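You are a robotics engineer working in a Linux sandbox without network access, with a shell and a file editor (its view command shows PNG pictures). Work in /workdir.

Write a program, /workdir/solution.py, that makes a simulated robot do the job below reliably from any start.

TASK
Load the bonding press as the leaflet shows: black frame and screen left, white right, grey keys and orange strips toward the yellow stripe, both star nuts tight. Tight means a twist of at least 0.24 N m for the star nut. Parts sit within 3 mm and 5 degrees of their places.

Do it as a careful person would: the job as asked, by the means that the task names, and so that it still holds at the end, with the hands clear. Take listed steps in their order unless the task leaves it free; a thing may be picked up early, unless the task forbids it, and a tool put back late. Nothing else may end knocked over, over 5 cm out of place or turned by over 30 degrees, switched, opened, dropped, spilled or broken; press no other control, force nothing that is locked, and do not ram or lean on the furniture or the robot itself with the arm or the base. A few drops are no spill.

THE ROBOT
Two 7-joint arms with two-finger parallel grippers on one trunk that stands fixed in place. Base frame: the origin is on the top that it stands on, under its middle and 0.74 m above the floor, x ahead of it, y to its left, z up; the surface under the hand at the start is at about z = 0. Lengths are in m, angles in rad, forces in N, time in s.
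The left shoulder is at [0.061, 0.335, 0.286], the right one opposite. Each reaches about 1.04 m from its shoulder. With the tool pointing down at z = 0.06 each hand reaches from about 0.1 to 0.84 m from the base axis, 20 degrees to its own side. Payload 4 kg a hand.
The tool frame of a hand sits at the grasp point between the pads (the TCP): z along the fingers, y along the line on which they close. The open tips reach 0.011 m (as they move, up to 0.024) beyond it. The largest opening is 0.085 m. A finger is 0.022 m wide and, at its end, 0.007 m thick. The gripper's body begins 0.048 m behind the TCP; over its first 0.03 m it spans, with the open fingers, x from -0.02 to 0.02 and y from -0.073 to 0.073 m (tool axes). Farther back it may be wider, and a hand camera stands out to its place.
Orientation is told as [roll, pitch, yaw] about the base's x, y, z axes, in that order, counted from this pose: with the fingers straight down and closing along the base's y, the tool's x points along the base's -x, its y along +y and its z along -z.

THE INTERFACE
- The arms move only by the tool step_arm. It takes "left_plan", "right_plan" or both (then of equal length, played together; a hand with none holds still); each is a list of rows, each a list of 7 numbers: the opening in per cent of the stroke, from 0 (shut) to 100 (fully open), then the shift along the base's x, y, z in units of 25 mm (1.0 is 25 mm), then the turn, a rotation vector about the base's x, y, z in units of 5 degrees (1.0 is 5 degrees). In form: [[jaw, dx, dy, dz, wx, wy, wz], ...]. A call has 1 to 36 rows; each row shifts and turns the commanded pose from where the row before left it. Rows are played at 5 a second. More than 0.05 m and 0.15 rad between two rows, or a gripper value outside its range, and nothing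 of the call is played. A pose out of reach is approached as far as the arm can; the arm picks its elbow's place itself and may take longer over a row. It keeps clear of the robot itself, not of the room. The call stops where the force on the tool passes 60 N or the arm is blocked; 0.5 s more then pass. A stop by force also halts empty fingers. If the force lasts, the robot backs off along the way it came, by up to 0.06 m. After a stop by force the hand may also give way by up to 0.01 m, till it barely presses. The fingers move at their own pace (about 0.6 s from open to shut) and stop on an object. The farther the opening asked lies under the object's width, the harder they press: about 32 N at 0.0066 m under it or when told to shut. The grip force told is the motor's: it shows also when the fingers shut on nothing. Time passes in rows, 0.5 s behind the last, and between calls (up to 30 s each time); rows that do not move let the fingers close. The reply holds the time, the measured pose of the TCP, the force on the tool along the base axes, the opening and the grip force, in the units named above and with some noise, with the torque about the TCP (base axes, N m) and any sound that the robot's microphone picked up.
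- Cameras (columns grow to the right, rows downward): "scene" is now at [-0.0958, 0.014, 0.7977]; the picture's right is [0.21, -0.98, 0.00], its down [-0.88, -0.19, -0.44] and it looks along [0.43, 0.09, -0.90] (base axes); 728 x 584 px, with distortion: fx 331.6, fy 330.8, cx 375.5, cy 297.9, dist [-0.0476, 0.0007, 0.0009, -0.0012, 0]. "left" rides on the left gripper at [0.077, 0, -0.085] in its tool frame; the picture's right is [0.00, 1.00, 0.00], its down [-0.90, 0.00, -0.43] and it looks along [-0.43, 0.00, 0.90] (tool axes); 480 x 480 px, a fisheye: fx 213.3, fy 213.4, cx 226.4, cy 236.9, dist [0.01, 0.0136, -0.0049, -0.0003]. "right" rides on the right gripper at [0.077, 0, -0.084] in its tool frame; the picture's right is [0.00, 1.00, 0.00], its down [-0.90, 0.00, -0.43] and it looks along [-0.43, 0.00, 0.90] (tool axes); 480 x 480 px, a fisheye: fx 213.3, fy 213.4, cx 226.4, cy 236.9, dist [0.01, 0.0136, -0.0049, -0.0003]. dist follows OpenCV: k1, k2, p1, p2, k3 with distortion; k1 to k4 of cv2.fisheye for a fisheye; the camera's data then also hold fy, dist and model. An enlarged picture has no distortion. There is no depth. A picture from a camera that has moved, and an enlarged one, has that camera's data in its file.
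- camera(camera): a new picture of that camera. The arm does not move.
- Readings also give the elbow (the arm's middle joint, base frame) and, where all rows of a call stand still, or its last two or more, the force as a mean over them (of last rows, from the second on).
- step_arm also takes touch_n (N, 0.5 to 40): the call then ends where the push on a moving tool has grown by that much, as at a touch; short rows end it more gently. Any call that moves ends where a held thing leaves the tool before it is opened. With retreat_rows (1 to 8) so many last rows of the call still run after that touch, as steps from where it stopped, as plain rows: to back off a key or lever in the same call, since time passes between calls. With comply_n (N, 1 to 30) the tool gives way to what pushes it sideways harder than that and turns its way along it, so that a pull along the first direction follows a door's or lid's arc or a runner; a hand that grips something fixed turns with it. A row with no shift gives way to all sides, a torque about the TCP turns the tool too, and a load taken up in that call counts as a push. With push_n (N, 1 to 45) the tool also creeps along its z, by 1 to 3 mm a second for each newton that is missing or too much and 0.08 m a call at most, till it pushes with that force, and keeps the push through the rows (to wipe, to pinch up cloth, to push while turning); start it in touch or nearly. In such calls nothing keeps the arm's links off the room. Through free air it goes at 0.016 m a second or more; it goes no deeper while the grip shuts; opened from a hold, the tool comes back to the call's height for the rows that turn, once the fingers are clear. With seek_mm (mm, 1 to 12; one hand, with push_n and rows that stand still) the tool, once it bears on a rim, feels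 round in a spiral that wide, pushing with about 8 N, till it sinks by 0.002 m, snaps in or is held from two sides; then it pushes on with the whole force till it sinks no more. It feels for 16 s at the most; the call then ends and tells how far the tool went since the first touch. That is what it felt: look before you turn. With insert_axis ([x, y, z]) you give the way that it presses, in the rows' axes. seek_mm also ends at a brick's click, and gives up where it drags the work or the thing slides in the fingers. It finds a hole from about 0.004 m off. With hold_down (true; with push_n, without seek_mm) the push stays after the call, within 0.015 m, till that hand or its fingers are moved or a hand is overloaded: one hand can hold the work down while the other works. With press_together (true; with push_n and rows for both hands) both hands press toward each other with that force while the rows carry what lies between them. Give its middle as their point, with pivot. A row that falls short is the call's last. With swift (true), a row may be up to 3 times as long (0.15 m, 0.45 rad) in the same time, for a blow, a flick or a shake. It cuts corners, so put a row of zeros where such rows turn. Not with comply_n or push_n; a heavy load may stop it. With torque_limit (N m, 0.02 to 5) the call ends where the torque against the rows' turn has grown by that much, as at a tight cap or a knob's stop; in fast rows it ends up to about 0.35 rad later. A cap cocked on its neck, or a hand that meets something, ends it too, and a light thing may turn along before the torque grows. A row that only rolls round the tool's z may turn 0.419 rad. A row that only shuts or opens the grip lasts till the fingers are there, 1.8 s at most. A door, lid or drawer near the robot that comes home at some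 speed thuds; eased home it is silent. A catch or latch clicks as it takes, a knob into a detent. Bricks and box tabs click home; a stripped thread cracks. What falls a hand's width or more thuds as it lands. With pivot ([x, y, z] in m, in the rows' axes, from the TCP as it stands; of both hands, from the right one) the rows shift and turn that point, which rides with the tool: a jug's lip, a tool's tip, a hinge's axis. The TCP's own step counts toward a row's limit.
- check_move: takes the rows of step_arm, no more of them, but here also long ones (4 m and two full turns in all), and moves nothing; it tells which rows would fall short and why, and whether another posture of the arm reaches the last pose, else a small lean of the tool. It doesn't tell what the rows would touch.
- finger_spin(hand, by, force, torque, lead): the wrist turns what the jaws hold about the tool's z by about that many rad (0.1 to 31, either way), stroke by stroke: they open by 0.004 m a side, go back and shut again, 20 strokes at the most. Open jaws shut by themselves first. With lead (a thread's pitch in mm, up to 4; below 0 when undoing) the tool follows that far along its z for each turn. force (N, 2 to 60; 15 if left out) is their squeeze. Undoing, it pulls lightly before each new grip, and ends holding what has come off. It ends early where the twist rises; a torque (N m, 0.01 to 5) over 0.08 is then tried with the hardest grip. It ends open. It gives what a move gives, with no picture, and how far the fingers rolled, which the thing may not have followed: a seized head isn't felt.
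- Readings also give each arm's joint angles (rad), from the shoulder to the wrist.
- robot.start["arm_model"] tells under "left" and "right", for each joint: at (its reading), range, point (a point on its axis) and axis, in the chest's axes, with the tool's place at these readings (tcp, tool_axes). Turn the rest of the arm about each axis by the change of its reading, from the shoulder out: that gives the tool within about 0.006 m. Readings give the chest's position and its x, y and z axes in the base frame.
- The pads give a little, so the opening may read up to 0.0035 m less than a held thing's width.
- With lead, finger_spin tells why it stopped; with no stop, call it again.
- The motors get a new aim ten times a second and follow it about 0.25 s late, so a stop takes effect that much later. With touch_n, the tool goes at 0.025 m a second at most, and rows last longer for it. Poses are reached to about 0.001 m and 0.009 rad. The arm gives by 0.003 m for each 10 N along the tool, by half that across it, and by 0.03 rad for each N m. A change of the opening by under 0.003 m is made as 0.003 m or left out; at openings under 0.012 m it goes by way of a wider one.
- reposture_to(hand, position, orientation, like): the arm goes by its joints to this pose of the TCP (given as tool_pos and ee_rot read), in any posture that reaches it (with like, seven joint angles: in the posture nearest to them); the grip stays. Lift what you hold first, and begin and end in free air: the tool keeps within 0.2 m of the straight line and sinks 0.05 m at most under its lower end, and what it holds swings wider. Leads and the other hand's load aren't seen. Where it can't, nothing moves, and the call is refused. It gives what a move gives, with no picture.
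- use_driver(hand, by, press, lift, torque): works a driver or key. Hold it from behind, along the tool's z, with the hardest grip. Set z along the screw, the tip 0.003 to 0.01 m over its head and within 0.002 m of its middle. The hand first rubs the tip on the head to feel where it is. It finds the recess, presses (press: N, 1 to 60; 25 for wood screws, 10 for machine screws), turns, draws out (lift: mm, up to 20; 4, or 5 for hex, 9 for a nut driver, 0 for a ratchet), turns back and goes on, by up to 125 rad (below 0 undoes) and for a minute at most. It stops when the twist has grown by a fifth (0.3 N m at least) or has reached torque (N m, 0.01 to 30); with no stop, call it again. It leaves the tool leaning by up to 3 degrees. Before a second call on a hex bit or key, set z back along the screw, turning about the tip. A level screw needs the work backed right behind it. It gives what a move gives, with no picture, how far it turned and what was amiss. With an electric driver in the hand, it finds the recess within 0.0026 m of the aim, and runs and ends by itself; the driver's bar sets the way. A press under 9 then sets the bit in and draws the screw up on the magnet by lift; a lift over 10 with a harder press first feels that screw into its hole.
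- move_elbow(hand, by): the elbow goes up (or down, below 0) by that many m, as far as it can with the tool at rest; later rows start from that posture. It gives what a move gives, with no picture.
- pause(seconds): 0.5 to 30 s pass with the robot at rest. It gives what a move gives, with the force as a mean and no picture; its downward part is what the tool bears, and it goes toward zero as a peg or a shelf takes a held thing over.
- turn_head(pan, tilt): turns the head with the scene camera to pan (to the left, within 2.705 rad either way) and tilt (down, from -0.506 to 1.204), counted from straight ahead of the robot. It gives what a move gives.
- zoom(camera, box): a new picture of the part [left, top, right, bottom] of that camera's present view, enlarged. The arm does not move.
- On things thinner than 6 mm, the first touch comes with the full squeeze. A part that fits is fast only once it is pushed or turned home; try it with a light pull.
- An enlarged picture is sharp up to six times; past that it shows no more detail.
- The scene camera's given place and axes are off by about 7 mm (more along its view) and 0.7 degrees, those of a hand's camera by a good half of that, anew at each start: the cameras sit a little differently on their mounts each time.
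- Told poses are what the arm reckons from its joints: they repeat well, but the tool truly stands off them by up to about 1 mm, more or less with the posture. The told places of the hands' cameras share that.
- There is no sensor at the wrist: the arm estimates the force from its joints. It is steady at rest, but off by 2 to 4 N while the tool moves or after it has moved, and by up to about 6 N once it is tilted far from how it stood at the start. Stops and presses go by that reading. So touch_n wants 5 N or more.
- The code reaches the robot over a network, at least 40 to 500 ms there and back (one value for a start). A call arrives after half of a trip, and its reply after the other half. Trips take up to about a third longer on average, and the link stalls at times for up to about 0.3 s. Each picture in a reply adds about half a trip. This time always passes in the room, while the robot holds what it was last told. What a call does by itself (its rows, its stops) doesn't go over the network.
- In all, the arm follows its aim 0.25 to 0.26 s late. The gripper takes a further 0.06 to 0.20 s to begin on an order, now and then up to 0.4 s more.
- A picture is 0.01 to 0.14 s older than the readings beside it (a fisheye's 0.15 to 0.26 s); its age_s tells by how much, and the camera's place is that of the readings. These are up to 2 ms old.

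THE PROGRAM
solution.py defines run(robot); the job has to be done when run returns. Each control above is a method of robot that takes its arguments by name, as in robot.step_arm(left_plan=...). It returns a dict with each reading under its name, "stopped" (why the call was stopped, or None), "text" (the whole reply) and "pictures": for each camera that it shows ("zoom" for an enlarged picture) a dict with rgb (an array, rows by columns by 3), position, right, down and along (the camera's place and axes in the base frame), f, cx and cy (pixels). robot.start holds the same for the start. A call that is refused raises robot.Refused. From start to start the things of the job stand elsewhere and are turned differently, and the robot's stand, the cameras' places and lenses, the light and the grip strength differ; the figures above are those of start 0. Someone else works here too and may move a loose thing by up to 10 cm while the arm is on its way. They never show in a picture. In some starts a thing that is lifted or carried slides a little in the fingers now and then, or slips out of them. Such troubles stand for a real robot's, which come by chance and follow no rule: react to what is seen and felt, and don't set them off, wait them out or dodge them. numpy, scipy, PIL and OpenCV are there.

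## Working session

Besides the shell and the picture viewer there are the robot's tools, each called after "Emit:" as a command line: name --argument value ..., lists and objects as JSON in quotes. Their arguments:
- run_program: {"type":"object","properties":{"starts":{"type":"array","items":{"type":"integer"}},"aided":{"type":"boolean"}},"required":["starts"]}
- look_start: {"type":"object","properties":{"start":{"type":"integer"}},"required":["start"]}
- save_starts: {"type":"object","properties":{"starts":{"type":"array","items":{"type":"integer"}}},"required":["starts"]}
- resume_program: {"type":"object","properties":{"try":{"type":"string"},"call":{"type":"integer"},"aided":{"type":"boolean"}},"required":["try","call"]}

Start 0 reads:
time_s: 0.0
left_tool_pos: [0.4215, 0.427, 0.3327]
left_ee_rot: [-0.002, 0.0, 0.007]
left_wrist_force: [0.0, 0.0, 0.0]
left_torque: [0.0, 0.0, 0.0]
left_grip_width: 0.0852
left_gripper_force: 0.1
left_joint angles: [0.155, 0.161, 0.504, 1.616, -0.08, 1.386, -2.789]
left_elbow: [0.13, 0.325, 0.7009]
right_tool_pos: [0.3753, 0.0211, 0.2784]
right_ee_rot: [0.0, 0.0, 0.004]
right_wrist_force: [0.0, 0.0, 0.0]
right_torque: [0.0, 0.0, 0.0]
right_grip_width: 0.0852
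right_gripper_force: 0.0
right_joint angles: [0.838, 0.412, 0.002, 1.426, 0.0, 1.302, 2.307]
right_elbow: [0.1772, -0.208, 0.6711]
chest position: [0.0001, -0.0, 0.2858]
chest axes: [[1.0, 0.0004, 0.0], [-0.0004, 1.0, 0.0], [0.0, 0.0, 1.0]]
head pan, tilt: [0.215, 1.115]
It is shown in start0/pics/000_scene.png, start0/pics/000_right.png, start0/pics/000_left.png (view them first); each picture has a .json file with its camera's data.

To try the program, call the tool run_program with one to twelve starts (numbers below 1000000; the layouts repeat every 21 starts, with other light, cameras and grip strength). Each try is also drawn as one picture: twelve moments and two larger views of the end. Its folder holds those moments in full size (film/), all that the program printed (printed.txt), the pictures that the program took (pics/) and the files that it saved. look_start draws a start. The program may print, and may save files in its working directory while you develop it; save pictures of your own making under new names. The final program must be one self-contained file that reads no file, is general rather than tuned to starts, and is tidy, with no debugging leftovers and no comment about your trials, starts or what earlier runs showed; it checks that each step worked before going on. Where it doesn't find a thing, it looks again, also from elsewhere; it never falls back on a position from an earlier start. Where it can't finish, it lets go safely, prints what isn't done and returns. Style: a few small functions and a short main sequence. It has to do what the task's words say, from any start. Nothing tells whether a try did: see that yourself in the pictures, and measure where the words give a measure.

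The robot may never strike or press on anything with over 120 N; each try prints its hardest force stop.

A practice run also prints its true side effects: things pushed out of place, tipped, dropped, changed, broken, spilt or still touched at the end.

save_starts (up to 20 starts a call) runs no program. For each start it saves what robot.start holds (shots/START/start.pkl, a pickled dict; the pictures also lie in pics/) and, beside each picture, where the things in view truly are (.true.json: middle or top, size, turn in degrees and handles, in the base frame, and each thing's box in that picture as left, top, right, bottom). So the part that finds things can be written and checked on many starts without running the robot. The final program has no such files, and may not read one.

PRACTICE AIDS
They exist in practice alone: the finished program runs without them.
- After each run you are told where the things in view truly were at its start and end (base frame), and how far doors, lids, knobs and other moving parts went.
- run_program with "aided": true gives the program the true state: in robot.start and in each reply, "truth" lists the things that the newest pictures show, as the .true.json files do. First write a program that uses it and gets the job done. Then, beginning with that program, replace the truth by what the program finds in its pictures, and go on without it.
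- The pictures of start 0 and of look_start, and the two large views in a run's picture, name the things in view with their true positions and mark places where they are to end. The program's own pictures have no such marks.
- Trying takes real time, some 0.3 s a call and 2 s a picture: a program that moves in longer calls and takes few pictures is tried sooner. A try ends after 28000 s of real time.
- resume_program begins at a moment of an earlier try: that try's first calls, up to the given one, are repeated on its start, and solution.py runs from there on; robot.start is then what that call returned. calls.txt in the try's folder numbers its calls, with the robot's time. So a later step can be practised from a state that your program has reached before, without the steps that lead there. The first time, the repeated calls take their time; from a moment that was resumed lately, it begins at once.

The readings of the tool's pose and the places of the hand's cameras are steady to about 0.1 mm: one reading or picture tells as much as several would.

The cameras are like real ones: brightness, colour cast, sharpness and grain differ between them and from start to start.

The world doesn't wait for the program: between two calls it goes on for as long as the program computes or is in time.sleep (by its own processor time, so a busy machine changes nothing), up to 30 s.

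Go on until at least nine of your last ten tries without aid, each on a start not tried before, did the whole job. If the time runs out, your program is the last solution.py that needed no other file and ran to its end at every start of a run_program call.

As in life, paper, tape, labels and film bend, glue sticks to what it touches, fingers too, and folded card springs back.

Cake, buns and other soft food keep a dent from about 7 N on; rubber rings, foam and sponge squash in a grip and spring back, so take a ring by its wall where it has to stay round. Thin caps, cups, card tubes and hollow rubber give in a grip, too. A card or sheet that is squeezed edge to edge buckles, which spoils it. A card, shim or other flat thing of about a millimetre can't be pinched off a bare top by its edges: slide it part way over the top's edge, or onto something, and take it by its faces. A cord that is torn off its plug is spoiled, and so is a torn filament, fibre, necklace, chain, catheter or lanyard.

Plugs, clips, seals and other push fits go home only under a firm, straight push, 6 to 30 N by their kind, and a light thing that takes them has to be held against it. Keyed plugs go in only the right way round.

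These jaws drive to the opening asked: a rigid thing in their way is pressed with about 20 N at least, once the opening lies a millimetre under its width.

```bash
cd /workdir; ls -laR . | head -50; cat start0/pics/*.json
```

```text
.:
total 16
drwxr-xr-x  4 agent agent 4096 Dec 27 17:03 .
drwxr-xr-x 22 root  root  4096 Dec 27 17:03 ..
drwxr-xr-x  2 agent agent 4096 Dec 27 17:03 pics
drwxr-xr-x  3 agent agent 4096 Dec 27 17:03 start0

./pics:
total 8
drwxr-xr-x 2 agent agent 4096 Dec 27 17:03 .
drwxr-xr-x 4 agent agent 4096 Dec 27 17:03 ..

./start0:
total 12
drwxr-xr-x 3 agent agent 4096 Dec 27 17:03 .
drwxr-xr-x 4 agent agent 4096 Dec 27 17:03 ..
drwxr-xr-x 2 agent agent 4096 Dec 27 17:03 pics

./start0/pics:
total 1268
drwxr-xr-x 2 agent agent   4096 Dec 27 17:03 .
drwxr-xr-x 3 agent agent   4096 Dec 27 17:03 ..
-rw-r--r-- 1 agent agent    267 Jan  1  1970 000_left.json
-rw-r--r-- 1 agent agent 316259 Jan  1  1970 000_left.png
-rw-r--r-- 1 agent agent    271 Jan  1  1970 000_right.json
-rw-r--r-- 1 agent agent 294327 Jan  1  1970 000_right.png
-rw-r--r-- 1 agent agent    277 Jan  1  1970 000_scene.json
-rw-r--r-- 1 agent agent 660686 Jan  1  1970 000_scene.png
{"position": [0.3447, 0.427, 0.4175], "right": [-0.0069, 1.0, -0.0022], "down": [0.903, 0.0072, 0.4296], "along": [0.4296, 0.001, -0.903], "f": 213.3, "cx": 226.4, "cy": 236.9, "fy": 213.4, "dist": [0.01, 0.0136, -0.0049, -0.0003], "model": "fisheye", "age_s": 0.225}{"position": [0.2983, 0.0198, 0.3629], "right": [-0.0037, 1.0, -0.0004], "down": [0.9028, 0.0034, 0.4301], "along": [0.4301, 0.0012, -0.9029], "f": 213.3, "cx": 226.4, "cy": 236.9, "fy": 213.4, "dist": [0.01, 0.0136, -0.0049, -0.0003], "model": "fisheye", "age_s": 0.183}{"position": [-0.0958, 0.014, 0.7977], "right": [0.2137, -0.9769, 0.0], "down":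 [-0.8769, -0.1918, -0.4407], "along": [0.4305, 0.0942, -0.8977], "f": 331.6, "cx": 375.5, "cy": 297.9, "fy": 330.8, "dist": [-0.0476, 0.0007, 0.0009, -0.0012, 0], "model": "radial", "age_s": 0.116}
```

View /workdir/start0/pics/000_scene.png

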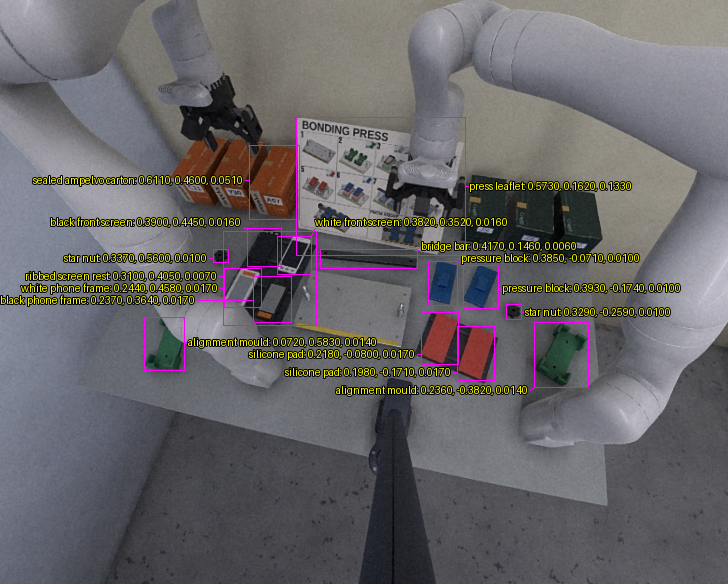

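View /workdir/start0/pics/000_right.png

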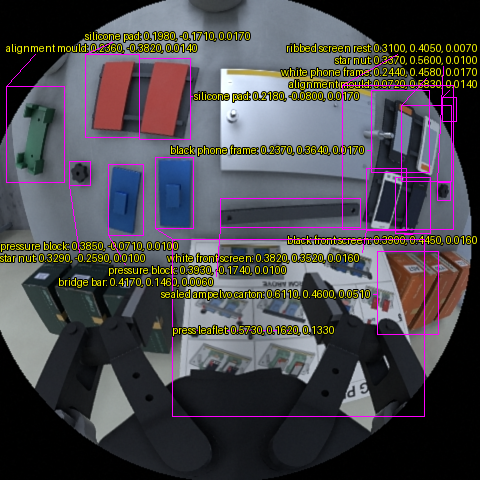

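View /workdir/start0/pics/000_left.png

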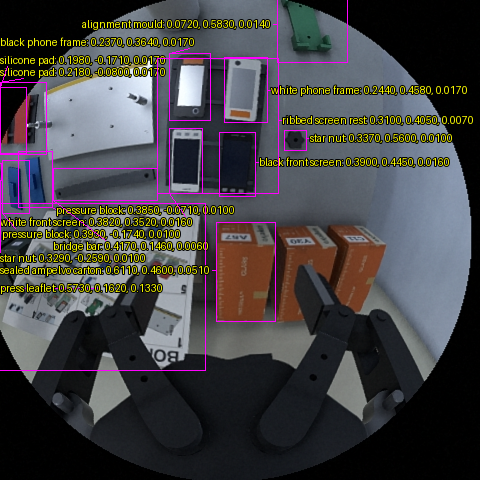

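Emit:
save_starts --starts '[0,1,2,3,4,5,6,7,8,9,10,11,12,13,14,15,16,17,18,19]'

```text
shots/0: start.pkl, pics/000_scene.true.json, pics/000_right.true.json, pics/000_left.true.json
shots/1: start.pkl, pics/000_scene.true.json, pics/000_right.true.json, pics/000_left.true.json
shots/2: start.pkl, pics/000_scene.true.json, pics/000_right.true.json, pics/000_left.true.json
shots/3: start.pkl, pics/000_scene.true.json, pics/000_right.true.json, pics/000_left.true.json
shots/4: start.pkl, pics/000_scene.true.json, pics/000_right.true.json, pics/000_left.true.json
shots/5: start.pkl, pics/000_scene.true.json, pics/000_right.true.json, pics/000_left.true.json
shots/6: start.pkl, pics/000_scene.true.json, pics/000_right.true.json, pics/000_left.true.json
shots/7: start.pkl, pics/000_scene.true.json, pics/000_right.true.json, pics/000_left.true.json
shots/8: start.pkl, pics/000_scene.true.json, pics/000_right.true.json, pics/000_left.true.json
shots/9: start.pkl, pics/000_scene.true.json, pics/000_right.true.json, pics/000_left.true.json
shots/10: start.pkl, pics/000_scene.true.json, pics/000_right.true.json, pics/000_left.true.json
shots/11: start.pkl, pics/000_scene.true.json, pics/000_right.true.json, pics/000_left.true.json
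shots/12: start.pkl, pics/000_scene.true.json, pics/000_right.true.json, pics/000_left.true.json
shots/13: start.pkl, pics/000_scene.true.json, pics/000_right.true.json, pics/000_left.true.json
shots/14: start.pkl, pics/000_scene.true.json, pics/000_right.true.json, pics/000_left.true.json
shots/15: start.pkl, pics/000_scene.true.json, pics/000_right.true.json, pics/000_left.true.json
shots/16: start.pkl, pics/000_scene.true.json, pics/000_right.true.json, pics/000_left.true.json
shots/17: start.pkl, pics/000_scene.true.json, pics/000_right.true.json, pics/000_left.true.json
shots/18: start.pkl, pics/000_scene.true.json, pics/000_right.true.json, pics/000_left.true.json
shots/19: start.pkl, pics/000_scene.true.json, pics/000_right.true.json, pics/000_left.true.json
```

```bash
cd /workdir; nproc; free -g; python3 -c "
import cv2, numpy, scipy, PIL, sys; print(cv2.__version__, numpy.__version__, scipy.__version__, PIL.__version__, sys.version)"; pip list 2>/dev/null
```

```text
2
               total        used        free      shared  buff/cache   available
Mem:               3           0           3           0           0           3
Swap:              0           0           0
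4.12.0 2.3.5 1.16.1 12.3.0 3.13.15 (main, Aug  5 2026, 12:25:43) [GCC 15.3.0]
```

```bash
cd /workdir; ls shots/0 shots/0/pics; cat shots/0/pics/000_scene.true.json; python3 -c "
import pickle
s=pickle.load(open('shots/0/start.pkl','rb'))
for k,v in s.items():
    if k=='pictures':
        for c,p in v.items(): print(c,{a:(b if a!='rgb' else b.shape) for a,b in p.items()})
    else: print(k,repr(v))
"
```

```text
shots/0:
pics
start.pkl

shots/0/pics:
000_left.json
000_left.png
000_left.true.json
000_right.json
000_right.png
000_right.true.json
000_scene.json
000_scene.png
000_scene.true.json
{"time_s": 0.0, "things": [{"name": "alignment mould", "centre": [0.072, 0.583, 0.014], "size": [0.072, 0.14, 0.027], "yaw": 100.0, "tilt": 0, "foot_top_z": [0.0, 0.027], "box": [144, 317, 184, 370]}, {"name": "black phone frame", "centre": [0.237, 0.364, 0.017], "size": [0.058, 0.123, 0.006], "yaw": -95.0, "tilt": 0, "foot_top_z": [0.014, 0.021], "box": [253, 276, 291, 322]}, {"name": "black front screen", "centre": [0.39, 0.445, 0.016], "size": [0.055, 0.12, 0.004], "yaw": 85.0, "tilt": 0, "foot_top_z": [0.014, 0.018], "box": [247, 228, 281, 266]}, {"name": "silicone pad", "centre": [0.218, -0.08, 0.017], "size": [0.057, 0.122, 0.005], "yaw": -102.0, "tilt": 0, "foot_top_z": [0.014, 0.019], "box": [421, 312, 458, 364]}, {"name": "pressure block", "centre": [0.385, -0.071, 0.01], "size": [0.057, 0.122, 0.02], "yaw": -94.0, "tilt": 0, "foot_top_z": [0.0, 0.02], "box": [428, 261, 457, 305]}, {"name": "alignment mould", "centre": [0.236, -0.382, 0.014], "size": [0.072, 0.14, 0.027], "yaw": -115.0, "tilt": 0, "foot_top_z": [0.0, 0.027], "box": [534, 322, 588, 387]}, {"name": "white phone frame", "centre": [0.244, 0.458, 0.017], "size": [0.058, 0.123, 0.006], "yaw": 85.0, "tilt": 0, "foot_top_z":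 [0.014, 0.021], "box": [224, 268, 261, 307]}, {"name": "white front screen", "centre": [0.382, 0.352, 0.016], "size": [0.055, 0.12, 0.004], "yaw": -95.0, "tilt": 0, "foot_top_z": [0.014, 0.018], "box": [277, 236, 311, 274]}, {"name": "silicone pad", "centre": [0.198, -0.171, 0.017], "size": [0.057, 0.122, 0.005], "yaw": -102.0, "tilt": 0, "foot_top_z": [0.014, 0.019], "box": [457, 326, 494, 380]}, {"name": "pressure block", "centre": [0.393, -0.174, 0.01], "size": [0.057, 0.122, 0.02], "yaw": -106.0, "tilt": 0, "foot_top_z": [0.0, 0.02], "box": [463, 265, 498, 308]}, {"name": "bridge bar", "centre": [0.417, 0.146, 0.006], "size": [0.274, 0.024, 0.012], "yaw": -85.0, "tilt": 0, "foot_top_z": [0.0, 0.012], "box": [320, 249, 417, 268]}, {"name": "star nut", "centre": [0.337, 0.56, 0.01], "size": [0.035, 0.035, 0.019], "yaw": 124.0, "tilt": 0, "foot_top_z": [0.0, 0.019], "box": [213, 249, 228, 262]}, {"name": "star nut", "centre": [0.329, -0.259, 0.01], "size": [0.035, 0.035, 0.019], "yaw": 152.0, "tilt": 0, "foot_top_z": [0.0, 0.019], "box": [506, 304, 521, 319]}, {"name": "press leaflet", "centre": [0.573, 0.162, 0.133], "size": [0.42, 0.193, 0.265], "yaw": -92.0, "tilt": 0, "foot_top_z": [0.0, 0.265], "box": [296, 117, 465, 255]}, {"name": "sealed ampelvo carton", "centre": [0.611, 0.46, 0.051], "size": [0.102, 0.191, 0.103], "yaw": -91.0, "tilt": 0, "foot_top_z": [0.0, 0.103], "box": [249, 145, 299, 219]}, {"name": "ribbed screen rest", "centre": [0.31, 0.405, 0.007], "size": [0.18, 0.26, 0.014], "yaw": -95.0, "tilt": 0, "foot_top_z": [0.0, 0.014], "box": [223, 231, 316, 325]}]}stopped None
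text 'time_s: 0.0\nleft_tool_pos: [0.4215, 0.427, 0.3327]\nleft_ee_rot: [-0.002, 0.0, 0.007]\nleft_wrist_force: [0.0, 0.0, 0.0]\nleft_torque: [0.0, 0.0, 0.0]\nleft_grip_width: 0.0852\nleft_gripper_force: 0.1\nleft_joint angles: [0.155, 0.161, 0.504, 1.616, -0.08, 1.386, -2.789]\nleft_elbow: [0.13, 0.325, 0.7009]\nright_tool_pos: [0.3753, 0.0211, 0.2784]\nright_ee_rot: [0.0, 0.0, 0.004]\nright_wrist_force: [0.0, 0.0, 0.0]\nright_torque: [0.0, 0.0, 0.0]\nright_grip_width: 0.0852\nright_gripper_force: 0.0\nright_joint angles: [0.838, 0.412, 0.002, 1.426, 0.0, 1.302, 2.307]\nright_elbow: [0.1772, -0.208, 0.6711]\nchest position: [0.0001, -0.0, 0.2858]\nchest axes: [[1.0, 0.0004, 0.0], [-0.0004, 1.0, 0.0], [0.0, 0.0, 1.0]]\nhead pan, tilt: [0.215, 1.115]'
time_s 0.0
left_tool_pos [0.4215, 0.427, 0.3327]
left_ee_rot [-0.002, 0.0, 0.007]
left_wrist_force [0.0, 0.0, 0.0]
left_torque [0.0, 0.0, 0.0]
left_grip_width 0.0852
left_gripper_force 0.1
left_joint angles [0.155, 0.161, 0.504, 1.616, -0.08, 1.386, -2.789]
left_elbow [0.13, 0.325, 0.7009]
right_tool_pos [0.3753, 0.0211, 0.2784]
right_ee_rot [0.0, 0.0, 0.004]
right_wrist_force [0.0, 0.0, 0.0]
right_torque [0.0, 0.0, 0.0]
right_grip_width 0.0852
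right_gripper_force 0.0
right_joint angles [0.838, 0.412, 0.002, 1.426, 0.0, 1.302, 2.307]
right_elbow [0.1772, -0.208, 0.6711]
chest position [0.0001, -0.0, 0.2858]
chest axes [[1.0, 0.0004, 0.0], [-0.0004, 1.0, 0.0], [0.0, 0.0, 1.0]]
head pan, tilt [0.215, 1.115]
scene {'position': array([-0.0958,  0.014 ,  0.7977]), 'right': array([ 0.2137, -0.9769,  0.    ]), 'down': array([-0.8769, -0.1918, -0.4407]), 'along': array([ 0.4305,  0.0942, -0.8977]), 'f': 331.6, 'cx': 375.5, 'cy': 297.9, 'fy': 330.8, 'dist': array([-0.0476,  0.0007,  0.0009, -0.0012,  0.    ]), 'model': 'radial', 'age_s': 0.116, 'rgb': (584, 728, 3)}
right {'position': array([0.2983, 0.0198, 0.3629]), 'right': array([-3.7e-03,  1.0e+00, -4.0e-04]), 'down': array([0.9028, 0.0034, 0.4301]), 'along': array([ 0.4301,  0.0012, -0.9029]), 'f': 213.3, 'cx': 226.4, 'cy': 236.9, 'fy': 213.4, 'dist': array([ 0.01  ,  0.0136, -0.0049, -0.0003]), 'model': 'fisheye', 'age_s': 0.183, 'rgb': (480, 480, 3)}
left {'position': array([0.3447, 0.427 , 0.4175]), 'right': array([-0.0069,  1.    , -0.0022]), 'down': array([0.903 , 0.0072, 0.4296]), 'along': array([ 0.4296,  0.001 , -0.903 ]), 'f': 213.3, 'cx': 226.4, 'cy': 236.9, 'fy': 213.4, 'dist': array([ 0.01  ,  0.0136, -0.0049, -0.0003]), 'model': 'fisheye', 'age_s': 0.225, 'rgb': (480, 480, 3)}
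arm_model {'left': {'at': [0.15481, 0.16022, 0.50492, 1.616, -0.08029, 1.38666, -2.78834], 'range': [[-3.05433, 3.05433], [-2.19911, 2.19911], [-3.05433, 3.05433], [0.03491, 2.53073], [-3.05433, 3.05433], [-2.04204, 2.04204], [-3.05433, 3.05433]], 'point': [[0.06, 0.33, -0.1283], [0.0608, 0.3353, 0.0], [0.095, 0.3364, 0.2077], [0.1303, 0.3253, 0.4149], [0.3242, 0.3913, 0.3761], [0.4218, 0.4277, 0.3566], [0.4218, 0.4272, 0.1891]], 'axis': [[0.0, 0.0, -1.0], [0.1543, 0.988, 0.0], [0.1576, -0.0246, 0.9872], [-0.3368, 0.9384, 0.0772], [0.9202, 0.3454, -0.184], [-0.3517, 0.9361, -0.0017], [-0.0003, -0.0019, -1.0]], 'slides': [False, False, False, False, False, False, False], 'tcp': [0.4217, 0.4269, 0.0471], 'tool_axes': [[-1.0, -0.006, 0.0003], [-0.006, 1.0, -0.0019], [-0.0003, -0.0019, -1.0]]}, 'right': {'at': [0.83723, 0.4126, 0.00105, 1.42628, 0.0, 1.30254, 2.30802], 'range': [[-3.05433, 3.05433], [-2.19911, 2.19911], [-3.05433, 3.05433], [0.03491, 2.53073], [-3.05433, 3.05433], [-2.04204, 2.04204], [-3.05433, 3.05433]], 'point': [[0.06, -0.33, -0.1283], [0.064, -0.3336, 0.0], [0.1252, -0.2752, 0.1928], [0.177, -0.2083, 0.3855], [0.307, -0.0549, 0.3303], [0.3753, 0.0211, 0.3022], [0.3753, 0.0212, 0.1348]], 'axis': [[0.0, 0.0, 1.0], [-0.7428, 0.6695, 0.0], [-0.2685, -0.2979, -0.9161], [-0.7421, 0.6703, -0.0004], [-0.6464, -0.7155, 0.2649], [-0.7421, 0.6703, -0.0005], [-0.0005, 0.0001, 1.0]], 'slides': [False, False, False, False, False, False, False], 'tcp': [0.3753, 0.0211, -0.0073], 'tool_axes': [[-1.0, -0.0026, -0.0005], [-0.0026, 1.0, -0.0001], [0.0005, -0.0001, -1.0]]}}
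```

```bash
cd /workdir; mkdir -p view; python3 -c "
from PIL import Image
import numpy as np
for g in range(2):
    W=Image.new('RGB',(4*480,3*320))
    for i in range(10):
        s=g*10+i
        im=Image.open(f'shots/{s}/pics/000_scene.png').crop((120,110,660,470)).resize((480,320))
        W.paste(im,((i%4)*480,(i//4)*320))
    W.save(f'view/scenes{g}.png')
"
python3 -c "
import json
for s in range(20):
    T={}
    for c in ['scene','left','right']:
        for t in json.load(open(f'shots/{s}/pics/000_{c}.true.json'))['things']:
            T[(t['name'],tuple(t['centre']))]=t
    print(s)
    for k in sorted(T):
        t=T[k]; print('   ',t['name'],t['centre'],t['size'],t['yaw'],t['tilt'])
" > view/truth.txt; head -80 view/truth.txt
```

```text
0
    alignment mould [0.072, 0.583, 0.014] [0.072, 0.14, 0.027] 100.0 0
    alignment mould [0.236, -0.382, 0.014] [0.072, 0.14, 0.027] -115.0 0
    black front screen [0.39, 0.445, 0.016] [0.055, 0.12, 0.004] 85.0 0
    black phone frame [0.237, 0.364, 0.017] [0.058, 0.123, 0.006] -95.0 0
    bridge bar [0.417, 0.146, 0.006] [0.274, 0.024, 0.012] -85.0 0
    press leaflet [0.573, 0.162, 0.133] [0.42, 0.193, 0.265] -92.0 0
    pressure block [0.385, -0.071, 0.01] [0.057, 0.122, 0.02] -94.0 0
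    pressure block [0.393, -0.174, 0.01] [0.057, 0.122, 0.02] -106.0 0
    ribbed screen rest [0.31, 0.405, 0.007] [0.18, 0.26, 0.014] -95.0 0
    sealed ampelvo carton [0.611, 0.46, 0.051] [0.102, 0.191, 0.103] -91.0 0
    silicone pad [0.198, -0.171, 0.017] [0.057, 0.122, 0.005] -102.0 0
    silicone pad [0.218, -0.08, 0.017] [0.057, 0.122, 0.005] -102.0 0
    star nut [0.329, -0.259, 0.01] [0.035, 0.035, 0.019] 152.0 0
    star nut [0.337, 0.56, 0.01] [0.035, 0.035, 0.019] 124.0 0
    white front screen [0.382, 0.352, 0.016] [0.055, 0.12, 0.004] -95.0 0
    white phone frame [0.244, 0.458, 0.017] [0.058, 0.123, 0.006] 85.0 0
1
    alignment mould [0.201, 0.632, 0.014] [0.072, 0.14, 0.027] -123.0 0
    alignment mould [0.222, -0.328, 0.014] [0.072, 0.14, 0.027] -114.0 0
    black front screen [0.327, 0.489, 0.016] [0.055, 0.12, 0.004] 95.0 0
    black phone frame [0.19, 0.382, 0.017] [0.058, 0.123, 0.006] -85.0 0
    bridge bar [0.363, 0.168, 0.006] [0.274, 0.024, 0.012] -92.0 0
    pressure block [0.355, -0.056, 0.01] [0.057, 0.122, 0.02] -102.0 0
    pressure block [0.373, -0.182, 0.01] [0.057, 0.122, 0.02] -100.0 0
    sealed ampelvo carton [0.611, 0.46, 0.051] [0.102, 0.191, 0.103] -92.0 0
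    sealed ampelvo carton [0.615, 0.715, 0.051] [0.102, 0.191, 0.103] -90.0 0
    sealed ampelvo carton [0.619, 0.59, 0.051] [0.102, 0.191, 0.103] -88.0 0
    silicone pad [0.176, -0.038, 0.017] [0.057, 0.122, 0.005] -86.0 0
    silicone pad [0.183, -0.131, 0.017] [0.057, 0.122, 0.005] -86.0 0
    star nut [0.453, 0.5, 0.01] [0.035, 0.035, 0.019] -30.0 0
    star nut [0.48, -0.158, 0.01] [0.035, 0.035, 0.019] -73.0 0
    white front screen [0.336, 0.395, 0.016] [0.055, 0.12, 0.004] -85.0 0
    white phone frame [0.182, 0.475, 0.017] [0.058, 0.123, 0.006] 95.0 0
2
    alignment mould [0.105, -0.602, 0.014] [0.072, 0.14, 0.027] -124.0 0
    alignment mould [0.229, 0.351, 0.014] [0.072, 0.14, 0.027] -108.0 0
    black front screen [0.321, 0.19, 0.016] [0.055, 0.12, 0.004] 102.0 0
    black phone frame [0.197, 0.068, 0.017] [0.058, 0.123, 0.006] -78.0 0
    bridge bar [0.414, -0.15, 0.006] [0.274, 0.024, 0.012] -84.0 0
    press leaflet [0.589, -0.156, 0.133] [0.42, 0.193, 0.265] -87.0 0
    pressure block [0.372, -0.69, 0.01] [0.057, 0.122, 0.02] -8.0 0
    pressure block [0.392, -0.355, 0.01] [0.057, 0.122, 0.02] -92.0 0
    sealed cragfil carton [0.617, -0.585, 0.052] [0.1, 0.165, 0.103] -93.0 0
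    sealed cragfil carton [0.621, -0.455, 0.052] [0.1, 0.165, 0.103] -89.0 0
    silicone pad [0.192, -0.35, 0.017] [0.057, 0.122, 0.005] -81.0 0
    silicone pad [0.207, -0.443, 0.017] [0.057, 0.122, 0.005] -81.0 0
    star nut [0.259, -0.557, 0.01] [0.035, 0.035, 0.019] 41.0 0
    star nut [0.448, 0.264, 0.01] [0.035, 0.035, 0.019] 83.0 0
    white front screen [0.34, 0.098, 0.016] [0.055, 0.12, 0.004] -78.0 0
    white phone frame [0.178, 0.16, 0.017] [0.058, 0.123, 0.006] 102.0 0
3
    alignment mould [0.244, -0.351, 0.014] [0.072, 0.14, 0.027] 60.0 0
    alignment mould [0.341, 0.68, 0.014] [0.072, 0.14, 0.027] 84.0 0
    black front screen [0.364, 0.476, 0.016] [0.055, 0.12, 0.004] 99.0 0
    black phone frame [0.234, 0.361, 0.017] [0.058, 0.123, 0.006] -81.0 0
    bridge bar [0.403, 0.137, 0.006] [0.274, 0.024, 0.012] -76.0 0
    press leaflet [0.564, 0.153, 0.133] [0.42, 0.193, 0.265] -89.0 0
    pressure block [0.408, -0.293, 0.01] [0.057, 0.122, 0.02] -119.0 0
    pressure block [0.457, -0.145, 0.01] [0.057, 0.122, 0.02] -90.0 0
    ribbed mat rest [0.17, -0.095, 0.007] [0.18, 0.125, 0.014] -116.0 0
    sealed cragfil carton [0.621, -0.155, 0.052] [0.1, 0.165, 0.103] -89.0 0
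    silicone pad [0.15, -0.138, 0.017] [0.057, 0.122, 0.005] -116.0 0
    silicone pad [0.19, -0.053, 0.017] [0.057, 0.122, 0.005] -116.0 0
    star nut [0.362, 0.58, 0.01] [0.035, 0.035, 0.019] 135.0 0
    star nut [0.428, -0.046, 0.01] [0.035, 0.035, 0.019] 99.0 0
    white front screen [0.379, 0.383, 0.016] [0.055, 0.12, 0.004] -81.0 0
    white phone frame [0.22, 0.454, 0.017] [0.058, 0.123, 0.006] 99.0 0
4
    alignment mould [0.277, -0.532, 0.014] [0.072, 0.14, 0.027] 71.0 0
    alignment mould [0.426, 0.444, 0.014] [0.072, 0.14, 0.027] 82.0 0
    black front screen [0.394, 0.257, 0.016] [0.055, 0.12, 0.004] 93.0 0
    black phone frame [0.253, 0.155, 0.017] [0.058, 0.123, 0.006] -87.0 0
    bridge bar [0.411, -0.063, 0.006] [0.274, 0.024, 0.012] -80.0 0
    press leaflet [0.598, -0.028, 0.133] [0.42, 0.193, 0.265] -85.0 0
    pressure block [0.399, -0.261, 0.01] [0.057, 0.122, 0.02] -86.0 0
    pressure block [0.405, -0.371, 0.01] [0.057, 0.122, 0.02] -126.0 0
    ribbed mat rest [0.235, -0.33, 0.007] [0.18, 0.125, 0.014] -83.0 0
    ribbed screen rest [0.321, 0.206, 0.007] [0.18, 0.26, 0.014] -87.0 0
    silicone pad [0.229, -0.283, 0.017] [0.057, 0.122, 0.005] -83.0 0
```

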